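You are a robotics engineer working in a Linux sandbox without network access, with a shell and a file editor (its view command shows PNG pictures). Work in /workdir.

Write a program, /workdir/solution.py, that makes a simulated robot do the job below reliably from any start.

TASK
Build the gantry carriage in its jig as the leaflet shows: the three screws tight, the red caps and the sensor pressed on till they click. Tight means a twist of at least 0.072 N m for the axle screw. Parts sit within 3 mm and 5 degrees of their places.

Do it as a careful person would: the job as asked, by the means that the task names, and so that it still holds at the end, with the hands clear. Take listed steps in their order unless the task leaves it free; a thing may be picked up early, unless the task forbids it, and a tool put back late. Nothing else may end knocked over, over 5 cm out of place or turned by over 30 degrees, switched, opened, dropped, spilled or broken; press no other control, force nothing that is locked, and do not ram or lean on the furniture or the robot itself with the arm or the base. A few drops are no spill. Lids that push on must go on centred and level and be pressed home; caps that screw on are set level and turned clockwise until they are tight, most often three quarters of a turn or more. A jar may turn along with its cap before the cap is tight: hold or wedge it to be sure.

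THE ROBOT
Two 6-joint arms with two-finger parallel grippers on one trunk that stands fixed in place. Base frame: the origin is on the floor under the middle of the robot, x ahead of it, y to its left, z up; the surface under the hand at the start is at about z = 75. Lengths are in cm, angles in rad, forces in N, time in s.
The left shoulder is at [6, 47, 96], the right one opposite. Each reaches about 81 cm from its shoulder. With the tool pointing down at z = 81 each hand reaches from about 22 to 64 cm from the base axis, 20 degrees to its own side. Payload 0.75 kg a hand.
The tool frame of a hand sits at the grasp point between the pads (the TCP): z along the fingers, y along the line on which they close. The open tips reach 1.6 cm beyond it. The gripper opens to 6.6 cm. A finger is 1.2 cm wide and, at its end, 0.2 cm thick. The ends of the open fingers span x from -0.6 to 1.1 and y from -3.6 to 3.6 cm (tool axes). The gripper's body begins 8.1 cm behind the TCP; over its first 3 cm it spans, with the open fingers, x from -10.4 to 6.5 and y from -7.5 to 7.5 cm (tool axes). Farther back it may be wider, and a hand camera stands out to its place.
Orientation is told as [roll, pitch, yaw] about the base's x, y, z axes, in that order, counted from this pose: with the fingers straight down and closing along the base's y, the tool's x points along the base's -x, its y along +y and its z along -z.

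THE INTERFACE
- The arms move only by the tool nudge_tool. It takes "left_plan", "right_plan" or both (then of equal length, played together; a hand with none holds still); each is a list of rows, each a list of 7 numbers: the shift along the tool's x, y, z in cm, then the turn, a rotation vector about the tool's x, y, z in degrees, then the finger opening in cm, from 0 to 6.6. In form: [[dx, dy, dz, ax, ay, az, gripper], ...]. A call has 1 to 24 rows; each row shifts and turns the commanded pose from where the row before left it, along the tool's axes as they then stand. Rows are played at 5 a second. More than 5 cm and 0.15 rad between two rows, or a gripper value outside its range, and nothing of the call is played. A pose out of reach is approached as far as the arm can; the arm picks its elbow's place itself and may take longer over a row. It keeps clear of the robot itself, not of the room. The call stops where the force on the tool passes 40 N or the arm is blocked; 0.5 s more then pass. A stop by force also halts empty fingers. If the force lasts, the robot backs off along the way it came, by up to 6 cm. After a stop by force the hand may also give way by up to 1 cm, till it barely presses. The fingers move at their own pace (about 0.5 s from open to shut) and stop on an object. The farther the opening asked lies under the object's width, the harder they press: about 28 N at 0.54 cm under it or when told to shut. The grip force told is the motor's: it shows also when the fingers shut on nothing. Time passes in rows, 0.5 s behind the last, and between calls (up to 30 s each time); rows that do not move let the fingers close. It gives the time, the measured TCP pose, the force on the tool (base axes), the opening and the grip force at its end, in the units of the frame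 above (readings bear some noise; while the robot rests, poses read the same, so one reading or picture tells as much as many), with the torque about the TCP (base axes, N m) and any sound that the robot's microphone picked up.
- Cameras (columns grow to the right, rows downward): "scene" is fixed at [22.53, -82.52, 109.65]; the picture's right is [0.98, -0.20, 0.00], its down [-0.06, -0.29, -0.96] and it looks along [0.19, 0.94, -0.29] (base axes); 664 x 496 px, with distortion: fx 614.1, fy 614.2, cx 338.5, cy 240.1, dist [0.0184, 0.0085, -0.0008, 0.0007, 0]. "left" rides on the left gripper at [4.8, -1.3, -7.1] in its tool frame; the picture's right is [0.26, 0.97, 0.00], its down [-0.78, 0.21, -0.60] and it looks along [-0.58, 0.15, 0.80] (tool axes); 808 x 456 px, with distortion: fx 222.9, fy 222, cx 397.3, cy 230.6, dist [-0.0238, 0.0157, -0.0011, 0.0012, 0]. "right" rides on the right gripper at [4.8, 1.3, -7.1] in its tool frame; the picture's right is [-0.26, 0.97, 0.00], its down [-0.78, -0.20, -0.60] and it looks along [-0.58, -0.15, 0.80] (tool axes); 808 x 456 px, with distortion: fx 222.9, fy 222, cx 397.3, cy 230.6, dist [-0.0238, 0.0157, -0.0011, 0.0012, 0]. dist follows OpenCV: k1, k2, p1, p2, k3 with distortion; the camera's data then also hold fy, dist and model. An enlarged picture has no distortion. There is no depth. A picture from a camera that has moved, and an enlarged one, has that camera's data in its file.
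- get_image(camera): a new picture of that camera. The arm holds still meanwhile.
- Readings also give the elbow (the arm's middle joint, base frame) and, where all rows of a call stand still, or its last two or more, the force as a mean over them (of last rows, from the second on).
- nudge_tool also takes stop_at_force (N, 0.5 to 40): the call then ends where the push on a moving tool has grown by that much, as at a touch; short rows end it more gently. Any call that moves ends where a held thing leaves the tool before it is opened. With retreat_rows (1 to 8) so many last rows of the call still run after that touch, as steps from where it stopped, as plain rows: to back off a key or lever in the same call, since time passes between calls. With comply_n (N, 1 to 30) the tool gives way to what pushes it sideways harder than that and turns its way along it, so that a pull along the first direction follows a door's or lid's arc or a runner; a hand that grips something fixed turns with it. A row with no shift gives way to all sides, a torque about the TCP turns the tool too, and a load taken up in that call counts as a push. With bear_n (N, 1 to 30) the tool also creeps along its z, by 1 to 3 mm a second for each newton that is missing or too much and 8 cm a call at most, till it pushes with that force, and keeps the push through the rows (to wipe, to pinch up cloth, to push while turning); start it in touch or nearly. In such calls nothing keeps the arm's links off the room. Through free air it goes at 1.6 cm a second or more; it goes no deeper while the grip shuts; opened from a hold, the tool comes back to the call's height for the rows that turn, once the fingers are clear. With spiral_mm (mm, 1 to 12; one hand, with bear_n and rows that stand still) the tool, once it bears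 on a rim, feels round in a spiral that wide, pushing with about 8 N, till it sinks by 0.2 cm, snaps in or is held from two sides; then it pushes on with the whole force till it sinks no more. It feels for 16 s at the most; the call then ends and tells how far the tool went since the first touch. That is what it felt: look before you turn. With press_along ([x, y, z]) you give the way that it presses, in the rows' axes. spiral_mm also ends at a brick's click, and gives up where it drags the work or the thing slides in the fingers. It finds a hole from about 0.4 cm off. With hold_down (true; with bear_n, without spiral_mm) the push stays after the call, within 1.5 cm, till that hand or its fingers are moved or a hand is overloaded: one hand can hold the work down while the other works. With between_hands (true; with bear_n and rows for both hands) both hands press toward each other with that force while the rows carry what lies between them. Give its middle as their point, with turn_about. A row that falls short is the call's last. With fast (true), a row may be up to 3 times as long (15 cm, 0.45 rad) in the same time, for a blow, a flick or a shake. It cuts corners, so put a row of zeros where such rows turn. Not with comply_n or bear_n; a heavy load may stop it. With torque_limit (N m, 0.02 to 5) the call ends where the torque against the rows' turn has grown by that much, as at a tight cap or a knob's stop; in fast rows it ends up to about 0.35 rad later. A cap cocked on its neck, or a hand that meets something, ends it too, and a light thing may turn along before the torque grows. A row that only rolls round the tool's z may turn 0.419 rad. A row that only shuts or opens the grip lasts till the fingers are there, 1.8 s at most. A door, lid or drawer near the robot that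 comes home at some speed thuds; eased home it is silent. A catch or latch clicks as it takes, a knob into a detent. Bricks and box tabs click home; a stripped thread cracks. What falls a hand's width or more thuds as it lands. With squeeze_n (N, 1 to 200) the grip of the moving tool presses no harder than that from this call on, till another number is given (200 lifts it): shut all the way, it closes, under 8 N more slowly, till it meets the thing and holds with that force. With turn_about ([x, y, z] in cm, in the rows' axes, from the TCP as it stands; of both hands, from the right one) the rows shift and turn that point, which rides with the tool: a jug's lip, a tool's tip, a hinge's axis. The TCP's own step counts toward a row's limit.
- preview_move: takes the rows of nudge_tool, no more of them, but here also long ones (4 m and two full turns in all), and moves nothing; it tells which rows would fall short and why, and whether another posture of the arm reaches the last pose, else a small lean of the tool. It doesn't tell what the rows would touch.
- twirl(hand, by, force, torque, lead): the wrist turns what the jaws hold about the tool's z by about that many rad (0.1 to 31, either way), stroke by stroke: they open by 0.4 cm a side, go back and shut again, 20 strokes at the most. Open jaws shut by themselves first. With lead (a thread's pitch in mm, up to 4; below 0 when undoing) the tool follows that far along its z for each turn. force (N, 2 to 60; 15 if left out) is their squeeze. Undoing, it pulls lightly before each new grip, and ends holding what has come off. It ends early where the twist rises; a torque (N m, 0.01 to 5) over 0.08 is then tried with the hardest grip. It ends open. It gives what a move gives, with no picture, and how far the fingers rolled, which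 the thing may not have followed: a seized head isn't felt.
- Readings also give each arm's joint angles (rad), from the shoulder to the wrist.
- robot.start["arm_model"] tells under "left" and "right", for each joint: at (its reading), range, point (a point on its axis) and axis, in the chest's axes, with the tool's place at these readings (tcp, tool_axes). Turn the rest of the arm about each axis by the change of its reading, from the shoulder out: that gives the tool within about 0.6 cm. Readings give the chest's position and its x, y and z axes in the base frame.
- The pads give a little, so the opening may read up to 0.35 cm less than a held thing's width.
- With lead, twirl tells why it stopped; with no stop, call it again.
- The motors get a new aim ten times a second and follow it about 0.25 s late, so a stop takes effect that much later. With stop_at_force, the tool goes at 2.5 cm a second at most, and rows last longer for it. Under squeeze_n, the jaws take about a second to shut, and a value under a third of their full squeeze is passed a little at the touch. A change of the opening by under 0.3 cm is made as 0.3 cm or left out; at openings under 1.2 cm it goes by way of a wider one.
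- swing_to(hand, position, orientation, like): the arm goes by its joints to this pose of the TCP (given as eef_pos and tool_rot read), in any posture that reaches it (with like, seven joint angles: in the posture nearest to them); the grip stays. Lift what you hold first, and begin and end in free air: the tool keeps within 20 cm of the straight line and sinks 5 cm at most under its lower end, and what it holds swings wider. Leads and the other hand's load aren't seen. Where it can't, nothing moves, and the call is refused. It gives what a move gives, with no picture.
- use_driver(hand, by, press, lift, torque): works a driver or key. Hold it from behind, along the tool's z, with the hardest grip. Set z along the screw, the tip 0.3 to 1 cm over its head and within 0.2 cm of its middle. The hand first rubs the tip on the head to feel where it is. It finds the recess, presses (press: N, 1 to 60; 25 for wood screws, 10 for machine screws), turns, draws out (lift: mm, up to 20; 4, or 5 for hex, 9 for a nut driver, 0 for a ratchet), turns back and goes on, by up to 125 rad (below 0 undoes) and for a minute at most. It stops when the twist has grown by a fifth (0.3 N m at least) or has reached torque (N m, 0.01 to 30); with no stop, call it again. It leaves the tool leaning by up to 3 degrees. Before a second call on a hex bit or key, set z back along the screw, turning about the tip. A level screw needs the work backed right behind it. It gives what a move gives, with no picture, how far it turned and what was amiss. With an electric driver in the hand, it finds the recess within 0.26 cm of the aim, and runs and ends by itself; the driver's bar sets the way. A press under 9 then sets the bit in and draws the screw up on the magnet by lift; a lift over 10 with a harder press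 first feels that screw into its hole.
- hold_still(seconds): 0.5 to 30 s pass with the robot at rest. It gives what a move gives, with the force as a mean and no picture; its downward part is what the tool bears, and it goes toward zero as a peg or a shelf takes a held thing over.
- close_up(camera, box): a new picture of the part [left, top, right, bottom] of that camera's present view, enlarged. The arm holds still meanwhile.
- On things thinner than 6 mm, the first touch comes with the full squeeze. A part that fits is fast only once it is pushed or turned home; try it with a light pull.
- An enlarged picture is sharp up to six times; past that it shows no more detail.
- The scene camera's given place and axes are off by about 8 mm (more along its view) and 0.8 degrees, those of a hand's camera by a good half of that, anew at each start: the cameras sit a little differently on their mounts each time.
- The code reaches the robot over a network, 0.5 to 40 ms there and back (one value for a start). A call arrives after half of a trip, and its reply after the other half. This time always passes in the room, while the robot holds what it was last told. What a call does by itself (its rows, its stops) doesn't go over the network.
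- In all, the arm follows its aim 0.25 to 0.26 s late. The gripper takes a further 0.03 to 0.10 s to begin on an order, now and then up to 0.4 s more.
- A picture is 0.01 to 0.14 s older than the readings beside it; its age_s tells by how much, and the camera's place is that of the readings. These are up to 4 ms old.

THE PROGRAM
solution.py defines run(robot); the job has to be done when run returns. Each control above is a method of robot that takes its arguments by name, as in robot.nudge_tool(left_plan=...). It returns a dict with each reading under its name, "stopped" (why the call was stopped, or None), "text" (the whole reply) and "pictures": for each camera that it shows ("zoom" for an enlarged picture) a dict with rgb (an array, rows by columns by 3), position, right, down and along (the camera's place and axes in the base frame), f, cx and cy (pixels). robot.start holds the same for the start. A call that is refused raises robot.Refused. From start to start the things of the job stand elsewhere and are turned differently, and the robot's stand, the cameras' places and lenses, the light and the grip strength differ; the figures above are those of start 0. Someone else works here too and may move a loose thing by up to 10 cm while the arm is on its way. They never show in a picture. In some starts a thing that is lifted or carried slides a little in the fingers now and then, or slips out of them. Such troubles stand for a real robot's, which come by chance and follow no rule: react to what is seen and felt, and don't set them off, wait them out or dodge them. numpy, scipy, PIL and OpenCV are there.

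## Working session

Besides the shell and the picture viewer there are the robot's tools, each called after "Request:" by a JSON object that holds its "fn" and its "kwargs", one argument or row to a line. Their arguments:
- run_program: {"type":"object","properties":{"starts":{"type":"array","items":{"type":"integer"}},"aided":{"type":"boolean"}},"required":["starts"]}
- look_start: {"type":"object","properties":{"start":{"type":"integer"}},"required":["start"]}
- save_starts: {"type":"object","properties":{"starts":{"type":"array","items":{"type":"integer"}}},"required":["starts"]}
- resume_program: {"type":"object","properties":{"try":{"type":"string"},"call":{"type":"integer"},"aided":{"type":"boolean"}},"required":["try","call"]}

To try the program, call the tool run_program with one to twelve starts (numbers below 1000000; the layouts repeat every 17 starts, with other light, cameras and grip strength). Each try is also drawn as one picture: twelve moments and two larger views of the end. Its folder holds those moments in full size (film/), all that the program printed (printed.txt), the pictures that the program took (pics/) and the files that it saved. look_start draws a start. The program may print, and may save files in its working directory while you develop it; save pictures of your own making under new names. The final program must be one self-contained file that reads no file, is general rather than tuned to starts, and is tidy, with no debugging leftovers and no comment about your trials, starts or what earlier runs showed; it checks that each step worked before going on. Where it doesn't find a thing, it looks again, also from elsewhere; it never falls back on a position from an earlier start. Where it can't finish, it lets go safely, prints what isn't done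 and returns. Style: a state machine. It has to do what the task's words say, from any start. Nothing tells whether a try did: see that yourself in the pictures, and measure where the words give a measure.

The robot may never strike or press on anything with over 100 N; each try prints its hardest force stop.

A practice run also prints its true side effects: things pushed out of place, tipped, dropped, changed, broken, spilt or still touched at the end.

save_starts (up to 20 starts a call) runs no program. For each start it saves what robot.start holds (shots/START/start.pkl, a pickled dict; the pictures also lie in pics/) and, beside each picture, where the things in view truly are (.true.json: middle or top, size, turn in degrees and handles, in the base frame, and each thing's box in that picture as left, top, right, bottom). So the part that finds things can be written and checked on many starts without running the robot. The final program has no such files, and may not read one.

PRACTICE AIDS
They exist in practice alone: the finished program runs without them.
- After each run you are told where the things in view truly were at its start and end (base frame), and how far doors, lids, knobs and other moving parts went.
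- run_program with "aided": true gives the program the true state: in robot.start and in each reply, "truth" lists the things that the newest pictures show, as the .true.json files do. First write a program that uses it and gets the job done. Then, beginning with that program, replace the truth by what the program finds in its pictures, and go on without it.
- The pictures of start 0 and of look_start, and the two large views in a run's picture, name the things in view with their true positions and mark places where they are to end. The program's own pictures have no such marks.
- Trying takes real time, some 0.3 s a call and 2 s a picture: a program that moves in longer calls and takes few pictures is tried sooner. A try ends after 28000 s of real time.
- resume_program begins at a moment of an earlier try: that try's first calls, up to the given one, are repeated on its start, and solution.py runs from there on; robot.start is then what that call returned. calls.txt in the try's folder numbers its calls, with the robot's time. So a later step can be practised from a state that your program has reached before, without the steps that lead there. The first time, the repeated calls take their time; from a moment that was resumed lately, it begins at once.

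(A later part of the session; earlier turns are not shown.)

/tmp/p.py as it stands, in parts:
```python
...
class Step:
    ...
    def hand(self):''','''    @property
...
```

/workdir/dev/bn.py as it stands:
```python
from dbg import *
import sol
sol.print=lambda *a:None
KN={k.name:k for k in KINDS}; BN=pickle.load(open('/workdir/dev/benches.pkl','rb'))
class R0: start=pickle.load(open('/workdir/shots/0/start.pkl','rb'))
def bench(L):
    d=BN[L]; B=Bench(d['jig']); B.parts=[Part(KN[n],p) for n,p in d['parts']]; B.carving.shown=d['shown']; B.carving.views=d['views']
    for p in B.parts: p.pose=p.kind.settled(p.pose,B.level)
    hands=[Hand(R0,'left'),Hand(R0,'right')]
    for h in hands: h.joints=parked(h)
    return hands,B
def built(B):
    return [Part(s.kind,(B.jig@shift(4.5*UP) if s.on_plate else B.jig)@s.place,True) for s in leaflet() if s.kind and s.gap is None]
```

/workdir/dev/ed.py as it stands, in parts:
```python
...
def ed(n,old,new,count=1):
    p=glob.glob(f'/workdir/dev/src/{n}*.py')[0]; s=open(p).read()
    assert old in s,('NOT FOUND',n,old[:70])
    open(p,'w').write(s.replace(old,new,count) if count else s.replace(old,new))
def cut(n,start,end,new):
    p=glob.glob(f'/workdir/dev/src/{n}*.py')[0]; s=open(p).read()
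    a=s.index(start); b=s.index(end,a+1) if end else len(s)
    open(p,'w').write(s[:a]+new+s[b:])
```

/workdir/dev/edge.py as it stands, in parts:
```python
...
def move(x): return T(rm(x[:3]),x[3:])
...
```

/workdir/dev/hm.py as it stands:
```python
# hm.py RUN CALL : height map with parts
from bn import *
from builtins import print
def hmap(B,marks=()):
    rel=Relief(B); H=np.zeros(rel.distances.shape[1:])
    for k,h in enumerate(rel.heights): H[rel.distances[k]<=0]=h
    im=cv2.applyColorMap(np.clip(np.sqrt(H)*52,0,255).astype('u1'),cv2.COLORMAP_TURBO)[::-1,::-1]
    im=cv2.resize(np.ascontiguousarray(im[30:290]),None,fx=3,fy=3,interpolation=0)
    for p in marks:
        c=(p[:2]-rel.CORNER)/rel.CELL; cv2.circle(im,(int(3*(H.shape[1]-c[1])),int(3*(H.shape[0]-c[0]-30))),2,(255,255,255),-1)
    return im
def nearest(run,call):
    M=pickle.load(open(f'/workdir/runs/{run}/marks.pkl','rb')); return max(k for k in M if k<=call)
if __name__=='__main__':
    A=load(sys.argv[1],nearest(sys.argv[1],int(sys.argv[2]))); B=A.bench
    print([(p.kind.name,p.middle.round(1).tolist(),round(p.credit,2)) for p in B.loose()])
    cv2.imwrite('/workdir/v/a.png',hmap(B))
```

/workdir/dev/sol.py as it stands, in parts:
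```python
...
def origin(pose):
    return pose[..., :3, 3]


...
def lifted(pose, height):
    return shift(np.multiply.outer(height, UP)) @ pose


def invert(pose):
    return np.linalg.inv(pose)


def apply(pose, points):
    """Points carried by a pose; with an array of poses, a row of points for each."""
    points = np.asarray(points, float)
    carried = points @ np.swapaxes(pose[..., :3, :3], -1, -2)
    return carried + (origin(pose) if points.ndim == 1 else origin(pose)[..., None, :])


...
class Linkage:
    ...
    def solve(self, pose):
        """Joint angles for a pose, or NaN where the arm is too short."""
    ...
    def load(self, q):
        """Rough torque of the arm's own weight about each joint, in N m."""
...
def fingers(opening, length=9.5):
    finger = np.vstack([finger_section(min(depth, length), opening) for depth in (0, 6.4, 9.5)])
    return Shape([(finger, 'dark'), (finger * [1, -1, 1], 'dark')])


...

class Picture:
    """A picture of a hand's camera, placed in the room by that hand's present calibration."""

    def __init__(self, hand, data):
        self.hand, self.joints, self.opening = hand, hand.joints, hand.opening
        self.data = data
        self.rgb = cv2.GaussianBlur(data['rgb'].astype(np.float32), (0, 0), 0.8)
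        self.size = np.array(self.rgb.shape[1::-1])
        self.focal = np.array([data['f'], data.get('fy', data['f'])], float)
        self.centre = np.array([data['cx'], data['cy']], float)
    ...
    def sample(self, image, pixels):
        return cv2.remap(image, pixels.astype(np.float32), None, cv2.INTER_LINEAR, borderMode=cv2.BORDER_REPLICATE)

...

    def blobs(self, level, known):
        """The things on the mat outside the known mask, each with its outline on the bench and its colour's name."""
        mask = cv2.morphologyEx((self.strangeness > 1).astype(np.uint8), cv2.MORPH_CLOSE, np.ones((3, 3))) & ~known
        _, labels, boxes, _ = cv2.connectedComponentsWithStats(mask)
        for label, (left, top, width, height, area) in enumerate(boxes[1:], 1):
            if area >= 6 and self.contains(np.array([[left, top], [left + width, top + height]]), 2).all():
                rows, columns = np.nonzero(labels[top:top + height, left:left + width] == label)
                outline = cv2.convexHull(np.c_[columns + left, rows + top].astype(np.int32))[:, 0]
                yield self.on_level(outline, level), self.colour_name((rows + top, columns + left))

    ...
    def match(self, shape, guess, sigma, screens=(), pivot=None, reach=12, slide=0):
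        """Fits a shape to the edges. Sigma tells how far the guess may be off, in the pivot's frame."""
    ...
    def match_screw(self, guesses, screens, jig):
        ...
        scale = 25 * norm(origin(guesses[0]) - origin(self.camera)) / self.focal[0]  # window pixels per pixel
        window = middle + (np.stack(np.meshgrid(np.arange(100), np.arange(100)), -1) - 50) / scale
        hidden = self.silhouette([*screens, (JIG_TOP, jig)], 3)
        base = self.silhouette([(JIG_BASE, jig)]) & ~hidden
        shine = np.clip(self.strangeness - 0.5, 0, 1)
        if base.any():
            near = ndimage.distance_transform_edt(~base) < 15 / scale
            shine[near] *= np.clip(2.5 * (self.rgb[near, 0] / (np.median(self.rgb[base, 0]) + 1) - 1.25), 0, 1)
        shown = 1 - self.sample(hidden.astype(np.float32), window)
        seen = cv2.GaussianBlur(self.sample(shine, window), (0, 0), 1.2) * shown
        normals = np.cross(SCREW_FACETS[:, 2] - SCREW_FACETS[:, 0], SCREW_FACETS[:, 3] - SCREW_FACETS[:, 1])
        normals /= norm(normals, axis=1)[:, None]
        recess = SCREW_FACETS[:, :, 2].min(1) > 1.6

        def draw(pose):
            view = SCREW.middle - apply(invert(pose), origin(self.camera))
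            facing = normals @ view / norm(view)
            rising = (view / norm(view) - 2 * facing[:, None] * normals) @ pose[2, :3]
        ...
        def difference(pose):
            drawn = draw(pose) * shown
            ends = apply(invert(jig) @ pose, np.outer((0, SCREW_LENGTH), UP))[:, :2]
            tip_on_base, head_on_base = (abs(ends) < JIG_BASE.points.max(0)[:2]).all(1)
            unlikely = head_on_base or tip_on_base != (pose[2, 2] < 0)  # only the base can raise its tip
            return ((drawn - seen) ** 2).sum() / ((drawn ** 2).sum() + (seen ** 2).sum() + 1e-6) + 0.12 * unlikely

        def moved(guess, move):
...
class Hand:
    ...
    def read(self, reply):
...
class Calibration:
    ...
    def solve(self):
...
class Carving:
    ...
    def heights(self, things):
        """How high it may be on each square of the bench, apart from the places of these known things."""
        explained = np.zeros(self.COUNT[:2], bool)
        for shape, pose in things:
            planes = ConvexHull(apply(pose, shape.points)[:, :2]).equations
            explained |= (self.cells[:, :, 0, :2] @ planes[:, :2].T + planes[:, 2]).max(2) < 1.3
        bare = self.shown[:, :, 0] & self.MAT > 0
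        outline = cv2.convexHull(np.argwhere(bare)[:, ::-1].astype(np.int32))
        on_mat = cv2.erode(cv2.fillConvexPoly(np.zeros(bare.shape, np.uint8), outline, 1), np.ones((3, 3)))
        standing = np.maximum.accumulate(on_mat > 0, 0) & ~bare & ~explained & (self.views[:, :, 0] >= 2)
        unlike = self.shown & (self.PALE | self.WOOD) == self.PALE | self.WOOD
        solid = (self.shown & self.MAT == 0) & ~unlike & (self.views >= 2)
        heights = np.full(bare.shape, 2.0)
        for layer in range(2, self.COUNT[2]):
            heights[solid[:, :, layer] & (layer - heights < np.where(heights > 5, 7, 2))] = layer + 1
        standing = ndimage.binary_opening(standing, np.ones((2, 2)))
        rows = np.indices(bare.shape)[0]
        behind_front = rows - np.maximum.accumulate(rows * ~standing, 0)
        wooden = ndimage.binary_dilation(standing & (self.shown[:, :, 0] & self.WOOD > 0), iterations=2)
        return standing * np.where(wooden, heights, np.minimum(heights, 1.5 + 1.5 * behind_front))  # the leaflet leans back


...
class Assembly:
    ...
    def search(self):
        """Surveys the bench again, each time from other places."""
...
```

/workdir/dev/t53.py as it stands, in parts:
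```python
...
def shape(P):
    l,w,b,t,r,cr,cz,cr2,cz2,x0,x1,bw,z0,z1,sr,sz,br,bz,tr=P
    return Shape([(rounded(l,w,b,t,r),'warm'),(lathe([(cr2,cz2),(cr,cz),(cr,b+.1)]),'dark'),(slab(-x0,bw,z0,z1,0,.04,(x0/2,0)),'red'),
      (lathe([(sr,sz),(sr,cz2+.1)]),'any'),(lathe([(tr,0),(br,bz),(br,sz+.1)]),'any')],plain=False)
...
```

```bash
cd /workdir; for s in 170 172 174 177 178; do echo "=== $s"; grep -v "way \[\|pic #" runs/061_start$s/log.txt | grep -B19 "was not gripped" | cut -c1-150; done | grep -v "^APPROACH\|^PICK" | head -150
```

```text
=== 170
      step [ 1.33  2.8  -1.  ] [0.36 0.12 0.34] 5 [-1.5 -4.7 14.5]
NEXT_STEP call 570 t 704.2 w 883 
PLAN call 570 t 704.2 w 883 axle screw in the front post
    move right axle screw FIT  3.1 [ 25.19 -10.28  75.32] [35.87  0.71 79.59] tilts [43, 35]
    edges 0.74 [ 1.44 -0.59  1.01]
    located 0.92 [0.07 1.85 1.01]
      step [-1.62  0.47  0.81] [0.44 0.54 0.19] None [0.5 0.7 2.4]
    edges 0.79 [-0.4   0.38 -0.19]
    located 0.96 [ 0.37 -0.27 -0.19]
      step [-0.74  0.78  0.38] [0.39 0.42 0.08] None [-0.4 -1.1  3. ]
      step [0.19 1.19 2.89] [ 0.22  0.28 -0.05] 5 [ 0.7 -0.2  6.5]
      step [ 0.17  1.16 -1.01] [-0.07 -0.07  0.09] 5 [-0.6 -3.5 13.8]
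    felt 0.07 [ 0.17  1.16 -0.75]
      step [1.3  1.66 1.11] [ 0.56 -0.36  0.02] 0 [-3.1 -2.  -1.3]
      step [0.81 0.66 0.17] [ 0.44 -0.38 -0.02] 0 [-0.8 -1.4 -0.8]
      step [ 0.13  0.04 -0.47] [-0.11  0.14  0.14] 1 [4.4 2.8 1.6]
    gripped 0.0 [-1.77  2.04  0.1 ]
axle screw in the front post: the axle screw was not gripped
=== 172
NEXT_STEP call 470 t 555.3 w 690 
PLAN call 470 t 555.3 w 690 axle screw in the rear left post
    move right axle screw FIT  8.9 [25.31 -2.85 75.29] [42.79  5.13 79.56] tilts [53, 25]
    edges 0.69 [ 0.03  0.63 -0.37]
    located 0.92 [ 3.01 -6.41 -0.37]
      step [-1.36 -1.18 -0.85] [-0.12  0.21 -0.37] None [-1.2 -2.   3.2]
    edges 0.72 [ 0.72  1.78 -0.28]
    located 0.95 [ 0.62  0.26 -0.28]
      step [-2.66 -1.12 -0.77] [-0.    0.47 -0.09] None [1.9 1.5 2.5]
      step [-1.05  0.51  0.71] [ 0.57 -0.   -0.21] None [ 0.   0.3 -1.9]
      step [-1.45  0.92  2.34] [ 0.29 -0.08 -0.14] 5 [-0.3  0.3  6.1]
      step [-1.93  0.74 -1.09] [ 0.29  0.33 -0.11] 5 [ 0.5 -5.4  9.2]
    felt 0.10 [-1.93  0.74 -1.04]
      step [-0.08 -1.68 -0.43] [-0.1   0.26  0.25] 0 [ 3.4  4.4 -5.7]
      step [-0.88  0.8  -0.13] [ 0.01  0.03 -0.07] 0 [-2.1 -1.6 -0.2]
      step [-1.31  1.   -0.44] [0.01 0.09 0.08] 1 [-3.5 -6.   8.4]
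    gripped 0.0 [-0.84 -0.33 -0.05]
axle screw in the rear left post: the axle screw was not gripped
=== 174
    move right axle screw RELAY rough 9.0 [44.23 -4.37 75.26] [ 50.78 -35.99  75.26] tilts [6, 6]
    edges 0.73 [-0.64  1.43 -3.26]
    located 0.91 [ 2.37  4.81 -3.26]
      step [0.48 0.55 2.17] [ 0.05 -0.47 -0.15] None [ -8.9 -10.8   2.6]
    edges 0.78 [ 0.55 -1.66  3.93]
    located 0.94 [ 0.89 -1.66  3.93]
      step [-0.83 -0.89 -3.36] [-0.53  0.43 -0.39] None [ 9.7 10.6  2.7]
      step [-1.24 -0.64 -3.44] [-0.51  0.58 -0.  ] None [-3.3 -3.   5.8]
      step [-1.68 -1.06 -3.44] [-0.58  0.66 -0.02] None [2.2 2.1 7.1]
      step [-0.8  -0.33 -0.9 ] [-0.43  0.49  0.01] 5 [3.7 4.4 6.5]
    felt 0.83 [-0.8  -0.33 -8.34]
      step [-0.95 -1.34 -2.2 ] [-0.29  0.77  0.11] 0 [ 7.5 10.1  3.9]
      step [-0.91 -1.35 -2.21] [-0.41  0.91 -0.12] 0 [ 7.9 10.7  4. ]
      step [-0.96 -0.14 -1.98] [-0.11  0.93  0.13] 0 [-3.9 -4.7  6.8]
      step [-1.   -0.15 -1.88] [-0.16  0.98 -0.1 ] 0 [7.6 8.7 4.7]
      step [-1.33 -0.71 -4.39] [-0.33  0.99 -0.23] 1 [-7.8 -9.3 10. ]
    gripped 0.0 [-2.23 -0.77 -1.35]
laying the parts ready: the axle screw was not gripped
=== 177
NEXT_STEP call 628 t 727.2 w 907 
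PLAN call 628 t 727.2 w 907 axle screw in the front post
    move right axle screw FIT  3.2 [ 32.66 -14.66  75.24] [35.65  0.83 79.52] tilts [43, 35]
    edges 0.63 [-0.08  0.87 -0.55]
    located 0.90 [ 0.29  0.69 -0.55]
    edges 0.64 [-0.02  0.93 -0.54]
      step [1.54 1.68 0.84] [ 0.2  -0.34  0.29] None [-4.  -1.9  3.6]
    edges 0.76 [ 0.63  0.12 -0.01]
    located 0.95 [ 0.1  -0.21 -0.01]
      step [0.01 0.73 1.78] [-0.01  0.25  0.38] None [-0.3 -0.3  1.9]
      step [-1.35  2.05  0.89] [0.54 0.67 0.49] 5 [-0.1 -1.1  1.4]
      step [-1.06  2.47 -0.23] [-0.03  0.08  0.6 ] 5 [-1.4 -4.1 10.1]
      step [-1.16  2.48 -1.1 ] [-0.1   0.17  0.38] 5 [-3.3 -3.7  7.4]
    felt 0.07 [-1.16  2.48 -0.67]
      step [0.03 0.44 0.55] [-0.37 -0.14  0.02] 0 [-2.4 -1.  -0.9]
      step [-1.6   0.61 -1.37] [0.02 0.21 0.17] 1 [-0.8 -1.4 -0.1]
    gripped 0.0 [-1.4   0.77 -0.26]
axle screw in the front post: the axle screw was not gripped
=== 178
STEP_DONE call 367 t 408.5 w 514 
NEXT_STEP call 367 t 408.5 w 514 
PLAN call 367 t 408.5 w 514 upper round spacer on the rear right post
    move right round spacer FIT  6.8 [ 64.67 -16.04  75.02] [48.27 -9.34 78.52] tilts [25, 25]
    located 0.96 [ 0.25  1.56 -0.15]
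      step [-2.55 -2.91 -6.81] [-0.65  0.39  0.06] None [6.9 4.9 0.4]
      step [-2.03 -2.48 -4.71] [-0.67  0.3   0.33] None [ 0.7 -0.5 -0.1]
      step [-2.47 -1.67 -4.6 ] [-0.39  0.42  0.15] None [-1.4  0.2  0.7]
      step [-2.16 -1.54 -3.27] [-0.39  0.41  0.02] None [ 8.1  5.3 -0.4]
      step [1.46 0.96 3.08] [ 0.27 -0.28 -0.26] None [ 2.7  2.  -1.2]
      step [-1.76 -1.1  -1.99] [-0.38  0.47  0.04] None [ 9.2  5.5 -2.3]
      step [-0.71 -0.28  2.16] [ 0.05 -0.21  0.24] None [-14.3  -9.4   2.5]
      step [-4.43 -2.22 -8.63] [-0.23  0.4   0.12] 0 [-0.4  0.4  1.2]
      step [-3.45 -3.16 -7.39] [-0.53  0.15  0.17] 0 [6.6 4.2 0.1]
      step [-3.44 -2.97 -7.28] [-0.53  0.15  0.17] 0 [4.6 3.7 0.5]
      step [-3.44 -2.88 -7.18] [-0.53  0.15  0.17] 0 [4.4 3.7 0.6]
    gripped 0.0 [-3.57 -3.1  -8.01]
upper round spacer on the rear right post: the round spacer was not gripped
--
    move left axle screw FIT  4.6 [30.81  8.68 75.24] [48.41 -0.92 79.52] tilts [28, 50]
    edges 0.81 [-0.38  0.24 -0.03]
    located 0.93 [-0.83  0.09 -0.03]
      step [-0.27 -1.14  1.96] [ 0.04 -0.2  -0.29] None [-4.3  9.2  1.7]
    edges 0.81 [-0.48 -0.06  0.02]
    located 0.90 [-0.22 -0.36  0.02]
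      step [-0.22 -0.26  1.19] [ 0.11 -0.15 -0.04] None [-6.2 10.9  2.2]
      step [0.63 0.67 1.18] [ 0.46 -0.22 -0.16] 5 [ 2.4 -4.8  0.6]
      step [0.29 0.87 0.57] [ 0.68 -0.1  -0.1 ] 5 [ 2.3 -4.7  3.4]
      step [ 0.29  0.77 -1.  ] [ 0.68 -0.1  -0.1 ] 5 [  5.  -10.    6.6]
    felt 0.01 [ 0.29  0.77 -0.06]
      step [-1.29  2.34 -2.82] [ 0.55 -0.09  0.25] 0 [-3.3  5.8  0.1]
      step [-1.3   2.25 -2.92] [ 0.55 -0.04  0.11] 0 [ 1.8 -2.5 -0.3]
      step [-1.2   2.15 -2.82] [ 0.55 -0.04  0.1 ] 0 [ 2.5 -2.7 -0.7]
      step [-0.99  1.9  -2.9 ] [ 0.44 -0.06 -0.01] 0 [0.1 1.  1.1]
      step [-1.22  2.64 -4.54] [0.77 0.07 0.05] 1 [ 1.6 -3.5  1.2]
    gripped 0.0 [-1.77  3.42 -4.66]
axle screw in the rear left post: the axle screw was not gripped
--
PLAN call 513 t 567.2 w 747 axle screw in the rear left post
    move right axle screw FIT  7.0 [30.83  8.71 75.24] [48.41 -0.92 79.52] tilts [48, 30]
    edges 0.84 [ 1.8  -2.54  1.46]
    located 0.92 [-0.32 -1.48  1.46]
      step [1.47 0.97 2.91] [ 0.34 -0.32  0.04] None [-6.7 -7.3  3.8]
    edges 0.88 [-0.13  2.17 -0.34]
    located 0.91 [ 0.04 -0.26 -0.34]
      step [ 1.39 -0.    1.06] [ 0.17 -0.21  0.12] None [-7.  -6.5  3.2]
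      step [0.96 0.67 0.1 ] [ 0.11 -0.43 -0.16] None [ 0.6  1.9 -0.6]
      step [-0.66  2.47  3.53] [ 0.79  0.26 -0.17] 5 [-3.1 -5.2  5.6]
      step [-1.33  2.01 -0.91] [ 0.07 -0.03 -0.11] 5 [-2.9 -8.5 12.3]
    felt 0.03 [-1.33  2.01 -0.27]
      step [-0.47  1.3   1.31] [ 0.02 -0.3  -0.25] 0 [ 1.1  1.3 -2.6]
      step [ 0.85  1.05 -0.12] [-0.43 -0.55 -0.61] 0 [-1.4 -0.7 -0.9]
      step [ 0.26  0.59 -0.13] [-0.33 -0.78 -0.15] 0 [ 1.5  0.5 -1.5]
      step [-1.17  1.75 -0.76] [ 0.35 -0.32  0.06] 1 [-4.1 -6.2  2.4]
    gripped 0.0 [-1.76  1.66 -0.24]
axle screw in the rear left post: the axle screw was not gripped
```

```bash
cd /workdir; for f in runs/05[1-3]*/log.txt runs/06*/log.txt; do awk -v f=$f '/^[A-Z_]+ call/{st=$1} /move /{mv=$0} /held thing left the tool; the commanded|slipped out|does not sit/{print f, st, substr(mv,9,60), "|", substr($0,length($0)-130,70)}' $f; done | cut -c6-210
```

```text
053_start138/log.txt PICK  right round spacer FIT  1.8 [23.6   3.59 75.06] [42.91 -3.3 | lower round spacer on the rear right post: the round spacer does not s
053_start139/log.txt TIGHTEN  left axle screw FIT  3.1 [31.58 -5.46 75.21] [40.78  5.96 7 | eft the tool; the commanded pose  ['stopped (left hand): the held thin
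053_start142/log.txt RUN_DOWN  right axle screw FIT  3.0 [25.25  0.13 75.2 ] [41.07 -3.87  | w: the left arm was stopped: stopped in row 1 (left hand): the held th
053_start142/log.txt RUN_DOWN  right axle screw FIT  3.0 [25.25  0.13 75.2 ] [41.07 -3.87  | w: the left arm was stopped: stopped in row 1 (left hand): the held th
053_start142/log.txt RUN_DOWN  right axle screw FIT  3.0 [25.25  0.13 75.2 ] [41.07 -3.87  | w: the left arm was stopped: stopped in row 1 (left hand): the held th
053_start142/log.txt RUN_DOWN  right axle screw FIT  3.0 [25.25  0.13 75.2 ] [41.07 -3.87  | w: the left arm was stopped: stopped in row 1 (left hand): the held th
053_start142/log.txt RUN_DOWN  right axle screw FIT  3.0 [25.25  0.13 75.2 ] [41.07 -3.87  | w: the left arm was stopped: stopped in row 1 (left hand): the held th
053_start149/log.txt RUN_DOWN  right axle screw FIT  4.8 [ 30.08 -20.24  75.28] [48.16 -0. |  the right arm was stopped: stopped in row 1 (right hand): the held th
053_start150/log.txt PICK  left guide wheel FIT  0.7 [39.45 26.1  75.05] [35.7   1.    | guide wheel on the front post: the guide wheel does not sit between th
060_start160/log.txt SET_DOWN  left tool plate FIT  1.1 [34.95 22.59 74.84] [39.67  1.4  7 | e: the left arm was stopped: stopped in row 7 (left hand): the held th
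060_start160/log.txt FIT  right axle screw FIT  8.4 [ 41.77 -31.53  75.06] [36.05  1. | axle screw in the front post: the axle screw does not sit between the 
061_start175/log.txt PICK  left guide wheel FIT  0.5 [53.64 42.34 74.97] [47.33 15.42  | t: the left arm was stopped: stopped in row 4 (left hand): the held th
061_start176/log.txt SET_DOWN  right axle screw RELAY rough 10.0 [62.32 -0.23 75.18] [ 30. |  the right arm was stopped: stopped in row 8 (right hand): the held th
061_start179/log.txt PICK  right axle screw RELAY rough 4.8 [48.33 -1.25 75.22] [ 25.3 |  the right arm was stopped: stopped in row 4 (right hand): the held th
061_start179/log.txt FIT  left axle screw FIT  4.1 [25.16  3.14 75.22] [35.83 -8.83 7 | : the left arm was stopped: stopped in row 12 (left hand): the held th
```

```bash
cd /workdir/dev; cat > t69.py <<'E'
from hm import *
import glob,re
rows=[]
for d in sorted(glob.glob('/workdir/runs/06[1-9]_*')) if len(sys.argv)<2 else sorted(glob.glob(f'/workdir/runs/{sys.argv[1]}_*')):
    run=d.split('/')[-1]; L=open(d+'/log.txt').read().splitlines()
    S=[(k,l.split()[0],int(l.split()[2])) for k,l in enumerate(L) if re.match(r'[A-Z_]+ call',l)]
    for (k,st,c),(k2,st2,c2) in zip(S,S[1:]):
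        if st!='PICK': continue
        mv=[l for l in L[:k] if l.startswith('    move')][-1]
        if 'screw' not in mv: continue
        A=load(run,c); T=A.move.source@A.move.grasp.pose; q=A.hand.arm.solve(T)
        t='\n'.join(L[k:k2]); g=re.search(r'gripped (\S+) (.*)',t); f=re.search(r'felt (\S+)',t)
        low=apply(T,fingers(A.hand.grip,0.3).points)[:,2].min()-apply(A.move.source,SCREW.shape.points)[:,2].min()
        exp=apply(invert(lifted(T,-low))@A.move.source,1.34*UP)-TIP
        meas=None
        if st2 in('FIT','SET_DOWN') and not A.move.grasp.rough:
            A2=load(run,c2); meas=apply(A2.in_hand,1.34*UP)-TIP if A2.in_hand is not None else None
        lean=np.degrees(np.arcsin(T[2,0])); tipward=np.sign(T[:2,2]@-A.move.source[:2,2])
        rows.append((abs(lean),'%s %-5s %s lean %4.0f tipward %2d roll %3.0f low %5.2f felt %s grip %s exp %s meas %s %s'%(run[:3]+run[9:],A.hand.name,'R' if A.move.grasp.rough else ' ',lean,tipward,np.degrees(np.arcsin(T[2,1])),low,f and f[1],g and g[1],exp[[0,2]],None if meas is None else meas[[0,2]],'' if st2!='RECOVER' else '!!!!')))
for r in sorted(rows): print(r[1])
E
python3 t69.py
```

```text
061170 right   lean   -2 tipward -1 roll   0 low  0.27 felt 0.07 grip 0.79 exp [-0.01 -0.49] meas [-0.11 -0.34] 
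061171 right   lean   -2 tipward -1 roll  15 low -0.01 felt -0.01 grip 0.82 exp [-0.16 -0.21] meas [-0.15 -0.27] 
061170 right   lean   -3 tipward  1 roll  15 low -0.00 felt -0.10 grip 0.79 exp [ 0.   -0.22] meas [ 0.26 -0.16] 
061174 right R lean    6 tipward -1 roll  -0 low  0.13 felt 0.83 grip 0.0 exp [-0.02 -0.45] meas None !!!!
061179 right   lean   -7 tipward -1 roll   0 low  0.22 felt 0.04 grip 0.78 exp [-0.03 -0.44] meas [-0.1  -0.38] 
061172 right   lean    7 tipward  1 roll -15 low -0.04 felt -0.07 grip 0.8 exp [-0.01 -0.18] meas [ 0.28 -0.21] 
061172 right   lean    7 tipward  1 roll -15 low -0.04 felt 0.07 grip 0.8 exp [-0.01 -0.18] meas [ 0.07 -0.27] 
061174 right   lean    7 tipward  1 roll -15 low -0.04 felt -0.02 grip 0.78 exp [-0.01 -0.18] meas [-0.16  0.05] 
061178 right   lean    8 tipward  1 roll   0 low  0.22 felt 0.19 grip 0.79 exp [ 0.03 -0.43] meas [ 0.18 -0.36] 
061173 right   lean   12 tipward -1 roll   0 low  0.18 felt 0.26 grip 0.78 exp [ 0.04 -0.4 ] meas [-0.03 -0.45] 
061177 right   lean   12 tipward -1 roll   0 low  0.19 felt -0.02 grip 0.8 exp [ 0.04 -0.4 ] meas [-0.13 -0.28] 
061171 right   lean   12 tipward -1 roll   0 low  0.19 felt -0.19 grip 0.78 exp [ 0.04 -0.4 ] meas [ 0.03 -0.52] 
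061163 right   lean  -13 tipward  1 roll   0 low  0.18 felt -0.04 grip 0.79 exp [-0.04 -0.39] meas [ 0.08 -0.52] 
061170 right   lean   13 tipward  1 roll  -0 low  0.18 felt -0.00 grip 0.79 exp [ 0.04 -0.39] meas [ 0.12 -0.53] 
061176 right   lean  -13 tipward  1 roll   0 low  0.18 felt -0.11 grip 0.78 exp [-0.04 -0.39] meas [-0.08 -0.43] 
061169 right   lean   13 tipward  1 roll   0 low  0.18 felt -0.05 grip 0.78 exp [ 0.04 -0.39] meas [ 0.19 -0.52] 
061172 right   lean   13 tipward  1 roll   0 low  0.18 felt 0.05 grip 0.78 exp [ 0.04 -0.39] meas [ 0.15 -0.36] 
061179 right R lean   15 tipward  1 roll -12 low  0.13 felt 0.26 grip 0.78 exp [ 0.02 -0.14] meas None !!!!
061174 right R lean   18 tipward -1 roll   0 low  0.13 felt 0.01 grip 0.79 exp [-0.01 -0.37] meas None 
061175 right   lean  -23 tipward  1 roll   0 low  0.11 felt -0.03 grip 0.78 exp [-0.04 -0.32] meas [-0.07 -0.33] 
061163 right   lean  -23 tipward  1 roll   0 low  0.11 felt -0.01 grip 0.79 exp [-0.04 -0.32] meas [-0.01 -0.43] 
061179 right   lean  -23 tipward  1 roll  -0 low  0.11 felt 0.48 grip 0.0 exp [-0.04 -0.32] meas None !!!!
061177 right   lean  -23 tipward  1 roll   0 low  0.17 felt 0.04 grip 0.8 exp [ 0.09 -0.38] meas [ 0.05 -0.39] 
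061163 right   lean  -23 tipward  1 roll  -0 low  0.05 felt 0.01 grip 0.79 exp [-0.18 -0.26] meas [-0.24 -0.25] 
061173 left    lean  -23 tipward  1 roll   0 low  0.11 felt -0.03 grip 0.78 exp [-0.04 -0.32] meas [ 0.02 -0.39] 
061178 right   lean  -23 tipward  1 roll  -0 low  0.11 felt 0.02 grip 0.79 exp [-0.04 -0.32] meas [-0.15 -0.42] 
061169 right   lean  -23 tipward  1 roll   0 low  0.11 felt 0.33 grip 0.78 exp [-0.04 -0.32] meas [-0.21 -0.34] 
061177 right   lean  -23 tipward  1 roll  -0 low  0.11 felt -0.01 grip 0.8 exp [-0.04 -0.32] meas [-0.07 -0.37] 
061175 right   lean  -23 tipward  1 roll  -0 low  0.11 felt -0.09 grip 0.78 exp [-0.04 -0.32] meas [ 0.13 -0.46] 
061170 right   lean  -23 tipward  1 roll   0 low  0.11 felt -0.03 grip 0.77 exp [-0.04 -0.32] meas [-0.02 -0.44] 
061179 right   lean   23 tipward  1 roll   0 low  0.11 felt 0.14 grip 0.78 exp [ 0.04 -0.32] meas [-0.01  0.02] 
061174 right   lean  -23 tipward  1 roll  -0 low  0.11 felt -0.03 grip 0.79 exp [-0.04 -0.32] meas [-0.1  -0.44] 
061179 right R lean   27 tipward  1 roll   0 low  0.13 felt 0.07 grip 0.78 exp [ 0.07 -0.28] meas None 
061178 left    lean  -28 tipward  1 roll   0 low  0.08 felt 0.01 grip 0.0 exp [-0.04 -0.29] meas None !!!!
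061172 left    lean  -28 tipward  1 roll   0 low  0.08 felt 0.01 grip 0.78 exp [-0.04 -0.29] meas [-0.03 -0.32] 
061173 right   lean  -28 tipward  1 roll   0 low  0.08 felt 0.02 grip 0.78 exp [-0.04 -0.29] meas [-0.04 -0.29] 
061173 left    lean  -28 tipward  1 roll   0 low  0.08 felt -0.03 grip 0.78 exp [-0.04 -0.29] meas [-0.18 -0.22] 
061171 right   lean  -28 tipward  1 roll   0 low  0.08 felt -0.06 grip 0.78 exp [-0.04 -0.29] meas [ 0.02 -0.39] 
061176 right   lean  -28 tipward  1 roll   0 low  0.15 felt -0.06 grip 0.78 exp [ 0.09 -0.36] meas [ 0.12 -0.37] 
061177 left    lean  -28 tipward  1 roll   0 low  0.08 felt -0.02 grip 0.8 exp [-0.04 -0.29] meas [ 0.04 -0.38] 
061178 left    lean  -33 tipward  1 roll   0 low  0.05 felt -0.00 grip 0.79 exp [-0.03 -0.27] meas [-0.16 -0.19] 
061170 left    lean  -33 tipward  1 roll   0 low  0.05 felt 0.06 grip 0.79 exp [-0.03 -0.27] meas [-0.08 -0.28] 
061179 right   lean  -33 tipward  1 roll   0 low  0.05 felt 0.03 grip 0.78 exp [-0.03 -0.27] meas [-0.18 -0.19] 
061169 left    lean  -33 tipward  1 roll   0 low  0.05 felt 0.04 grip 0.78 exp [-0.03 -0.26] meas [-0.21 -0.16] 
061175 left    lean  -33 tipward  1 roll  -0 low  0.05 felt -0.03 grip 0.78 exp [-0.03 -0.26] meas [-0.04 -0.22] 
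061176 left    lean  -33 tipward  1 roll   0 low  0.05 felt -0.02 grip 0.78 exp [-0.03 -0.26] meas [-0.05 -0.23] 
061172 right   lean  -38 tipward  1 roll   0 low  0.03 felt 0.03 grip 0.76 exp [-0.02 -0.24] meas [-0.03 -0.21] 
061163 right   lean  -38 tipward  1 roll   0 low  0.03 felt 0.03 grip 0.76 exp [-0.02 -0.24] meas [-0.22 -0.04] 
061179 left    lean  -38 tipward  1 roll   0 low  0.03 felt 0.00 grip 0.78 exp [-0.02 -0.24] meas [-0.13 -0.17] 
061176 right R lean   38 tipward  1 roll -12 low  0.13 felt -0.14 grip 0.71 exp [-0.1  -0.04] meas None 
061171 right   lean  -38 tipward  1 roll  -0 low  0.03 felt -0.02 grip 0.78 exp [-0.02 -0.24] meas [-0.12 -0.2 ] 
061178 right   lean  -38 tipward  1 roll   0 low  0.03 felt -0.01 grip 0.79 exp [-0.02 -0.24] meas [-0.07 -0.22] 
061163 right   lean  -40 tipward  1 roll   0 low -0.01 felt -0.07 grip 0.76 exp [ 0.01 -0.21] meas [-0.14 -0.1 ] 
061174 right   lean   43 tipward  1 roll   0 low  0.01 felt 0.12 grip 0.75 exp [ 0.01 -0.23] meas [ 0.13 -0.07] 
061170 right   lean  -43 tipward  1 roll   0 low  0.01 felt 0.07 grip 0.0 exp [-0.01 -0.23] meas None !!!!
061174 right   lean  -43 tipward  1 roll  -0 low  0.01 felt 0.03 grip 0.73 exp [-0.01 -0.23] meas [-0.07 -0.04] 
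061177 right   lean  -43 tipward  1 roll   0 low  0.01 felt 0.07 grip 0.0 exp [-0.01 -0.23] meas None !!!!
061171 right   lean  -43 tipward  1 roll   0 low  0.01 felt -0.00 grip 0.78 exp [-0.01 -0.23] meas [-0.05 -0.19] 
061170 right   lean  -43 tipward  1 roll   0 low  0.01 felt 0.02 grip 0.79 exp [-0.01 -0.23] meas [-0.07 -0.13] 
061178 right   lean  -43 tipward  1 roll  -0 low  0.01 felt 0.02 grip 0.79 exp [-0.   -0.22] meas [-0.03 -0.17] 
061172 right   lean  -48 tipward  1 roll  -0 low -0.01 felt 0.05 grip 0.74 exp [ 0.01 -0.21] meas [-0.08 -0.02] 
061178 right   lean  -48 tipward  1 roll  -0 low -0.01 felt 0.03 grip 0.0 exp [ 0.01 -0.21] meas None !!!!
061172 right   lean  -53 tipward  1 roll   0 low -0.02 felt 0.10 grip 0.0 exp [ 0.02 -0.21] meas None !!!!
```

```bash
cd /workdir/dev; cat > p22.py <<'E'
from ed import *
# A carving
cut('60',"        outline = cv2.convexHull(np.argwhere(bare)","        unlike = self.shown","""        standing = (bare.cumsum(0) > 8) & ~bare & ~explained & (self.views[:, :, 0] >= 2)  # behind some of the mat
""")
ed('60',"""        return standing * np.where(wooden, heights, np.minimum(heights, 1.5 + 1.5 * behind_front))  # the leaflet leans back
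""","""        heights = np.where(wooden, heights, np.minimum(heights, 1.5 + 1.5 * behind_front))  # the leaflet leans back
        return ndimage.grey_closing(standing * heights, (1, 5))
""")
# B, C
ed('30','''class Picture:
''','''def bulk(mask, radius):
    """The parts of a mask that a disc of this radius sweeps inside it, and a little more."""
    core = cv2.distanceTransform(mask.astype(np.uint8), cv2.DIST_L2, 5) > radius
    return cv2.distanceTransform((~core).astype(np.uint8), cv2.DIST_L2, 5) < 1.1 * radius + 1


class Picture:
''')
ed('30',"""        shown = 1 - self.sample(hidden.astype(np.float32), window)
""","""        shown = 1 - self.sample((hidden | bulk(shine > 0.5, 17 / scale)).astype(np.float32), window)
""")
ed('30',"""            drawn = draw(pose) * shown
""","""            drawn = draw(pose)
""")
ed('30',"""            return ((drawn - seen) ** 2).sum() / ((drawn ** 2).sum() + (seen ** 2).sum() + 1e-6) + 0.12 * unlikely
""","""            wrong = (drawn * shown - seen) ** 2 + 0.4 * (drawn * (1 - shown)) ** 2
            return wrong.sum() / ((drawn ** 2).sum() + (seen ** 2).sum() + 1e-6) + 0.12 * unlikely
""")
ed('30','''    def blobs(self, level, known):
        """The things on the mat outside the known mask, each with its outline on the bench and its colour's name."""
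        mask = cv2.morphologyEx((self.strangeness > 1).astype(np.uint8), cv2.MORPH_CLOSE, np.ones((3, 3))) & ~known
''','''    def blobs(self, level, known, thorough):
        """The things on the mat outside the known mask, each with its outline on the bench and its colour's name.

        To be thorough, whatever juts out from the mat's border counts as well.
        """
        mask = cv2.morphologyEx((self.strangeness > 1).astype(np.uint8), cv2.MORPH_CLOSE, np.ones((3, 3))) & ~known
        if thorough:
            border = mask & ~skimmed(mask)
            mask = mask & ~bulk(border, 2.2 * self.focal[0] / (origin(self.camera)[2] - level)) | self.own_fingers
''')
E
cat ed.py
```

```text
# tiny patch helper: ed('20', old, new)
import glob
def ed(n,old,new,count=1):
    p=glob.glob(f'/workdir/dev/src/{n}*.py')[0]; s=open(p).read()
    assert old in s,('NOT FOUND',n,old[:70])
    open(p,'w').write(s.replace(old,new,count) if count else s.replace(old,new))
def cut(n,start,end,new):
    p=glob.glob(f'/workdir/dev/src/{n}*.py')[0]; s=open(p).read()
    a=s.index(start); b=s.index(end,a+1) if end else len(s)
    open(p,'w').write(s[:a]+new+s[b:])
```

```bash
cd /workdir/dev; ls; wc -l src/*.py; cat p22.py
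```

```text
__pycache__
an1.py
an2.py
an3.py
an4.py
an5.py
an6.py
bench.py
benches.pkl
bn.py
build.py
calib0.py
dbg.py
ed.py
edge.py
fix.py
geo.py
geo2.py
geo3.py
geo4.py
geo5.py
geo6.py
hm.py
img
kin.py
lg
m.py
m1.txt
m2.txt
mock.py
mont.py
off.py
p.py
p1.py
p10.py
p11.py
p12.py
p13.py
p14.py
p2.py
p20.py
p21.py
p22.py
p3.py
p4.py
p5.py
p6.py
p7.py
p8.py
p9.py
plotq.py
reb.py
rect.py
rs
sc.py
sol.py
src
src_bak_0500
src_bak_051
src_bak_053
src_bak_057
src_bak_060
src_bak_061
st.py
st2.py
t1.py
t10.py
t11.py
t12.py
t13.py
t14.py
t15.py
t16.py
t17.py
t18.py
t19.py
t2.py
t20.py
t21.py
t22.py
t23.py
t24.py
t25.py
t3.py
t30.py
t31.py
t32.py
t33.py
t34.py
t35.py
t36.py
t37.py
t38.py
t39.py
t4.py
t40.py
t41.py
t42.py
t43.py
t44.py
t45.py
t5.py
t50.py
t51.py
t52.py
t53.py
t54.py
t55.py
t56.py
t57.py
t58.py
t59.py
t6.py
t60.py
t61.py
t62.py
t63.py
t64.py
t65.py
t66.py
t67.py
t68.py
t69.py
t7.py
t8.py
t9.py
topdown.py
u1.py
u2.py
u3.py
u4.py
u5.py
u6.py
u7.py
u8.py
v1.py
v2.py
v3.py
v4.py
why.py
x0.pkl
x1.py
x2.py
x3.py
x4.py
   183 src/10_geometry.py
   182 src/20_shapes.py
   100 src/25_kinds.py
   266 src/30_pictures.py
   213 src/40_hand.py
    59 src/50_calibration.py
   167 src/60_bench.py
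    97 src/65_room.py
   201 src/70_plan.py
    84 src/80_survey.py
    70 src/85_steps.py
   640 src/90_assembly.py
  2262 total
from ed import *
# A carving
cut('60',"        outline = cv2.convexHull(np.argwhere(bare)","        unlike = self.shown","""        standing = (bare.cumsum(0) > 8) & ~bare & ~explained & (self.views[:, :, 0] >= 2)  # behind some of the mat
""")
ed('60',"""        return standing * np.where(wooden, heights, np.minimum(heights, 1.5 + 1.5 * behind_front))  # the leaflet leans back
""","""        heights = np.where(wooden, heights, np.minimum(heights, 1.5 + 1.5 * behind_front))  # the leaflet leans back
        return ndimage.grey_closing(standing * heights, (1, 5))
""")
# B, C
ed('30','''class Picture:
''','''def bulk(mask, radius):
    """The parts of a mask that a disc of this radius sweeps inside it, and a little more."""
    core = cv2.distanceTransform(mask.astype(np.uint8), cv2.DIST_L2, 5) > radius
    return cv2.distanceTransform((~core).astype(np.uint8), cv2.DIST_L2, 5) < 1.1 * radius + 1


class Picture:
''')
ed('30',"""        shown = 1 - self.sample(hidden.astype(np.float32), window)
""","""        shown = 1 - self.sample((hidden | bulk(shine > 0.5, 17 / scale)).astype(np.float32), window)
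""")
ed('30',"""            drawn = draw(pose) * shown
""","""            drawn = draw(pose)
""")
ed('30',"""            return ((drawn - seen) ** 2).sum() / ((drawn ** 2).sum() + (seen ** 2).sum() + 1e-6) + 0.12 * unlikely
""","""            wrong = (drawn * shown - seen) ** 2 + 0.4 * (drawn * (1 - shown)) ** 2
            return wrong.sum() / ((drawn ** 2).sum() + (seen ** 2).sum() + 1e-6) + 0.12 * unlikely
""")
ed('30','''    def blobs(self, level, known):
        """The things on the mat outside the known mask, each with its outline on the bench and its colour's name."""
        mask = cv2.morphologyEx((self.strangeness > 1).astype(np.uint8), cv2.MORPH_CLOSE, np.ones((3, 3))) & ~known
''','''    def blobs(self, level, known, thorough):
        """The things on the mat outside the known mask, each with its outline on the bench and its colour's name.

        To be thorough, whatever juts out from the mat's border counts as well.
        """
        mask = cv2.morphologyEx((self.strangeness > 1).astype(np.uint8), cv2.MORPH_CLOSE, np.ones((3, 3))) & ~known
        if thorough:
            border = mask & ~skimmed(mask)
            mask = mask & ~bulk(border, 2.2 * self.focal[0] / (origin(self.camera)[2] - level)) | self.own_fingers
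''')
```

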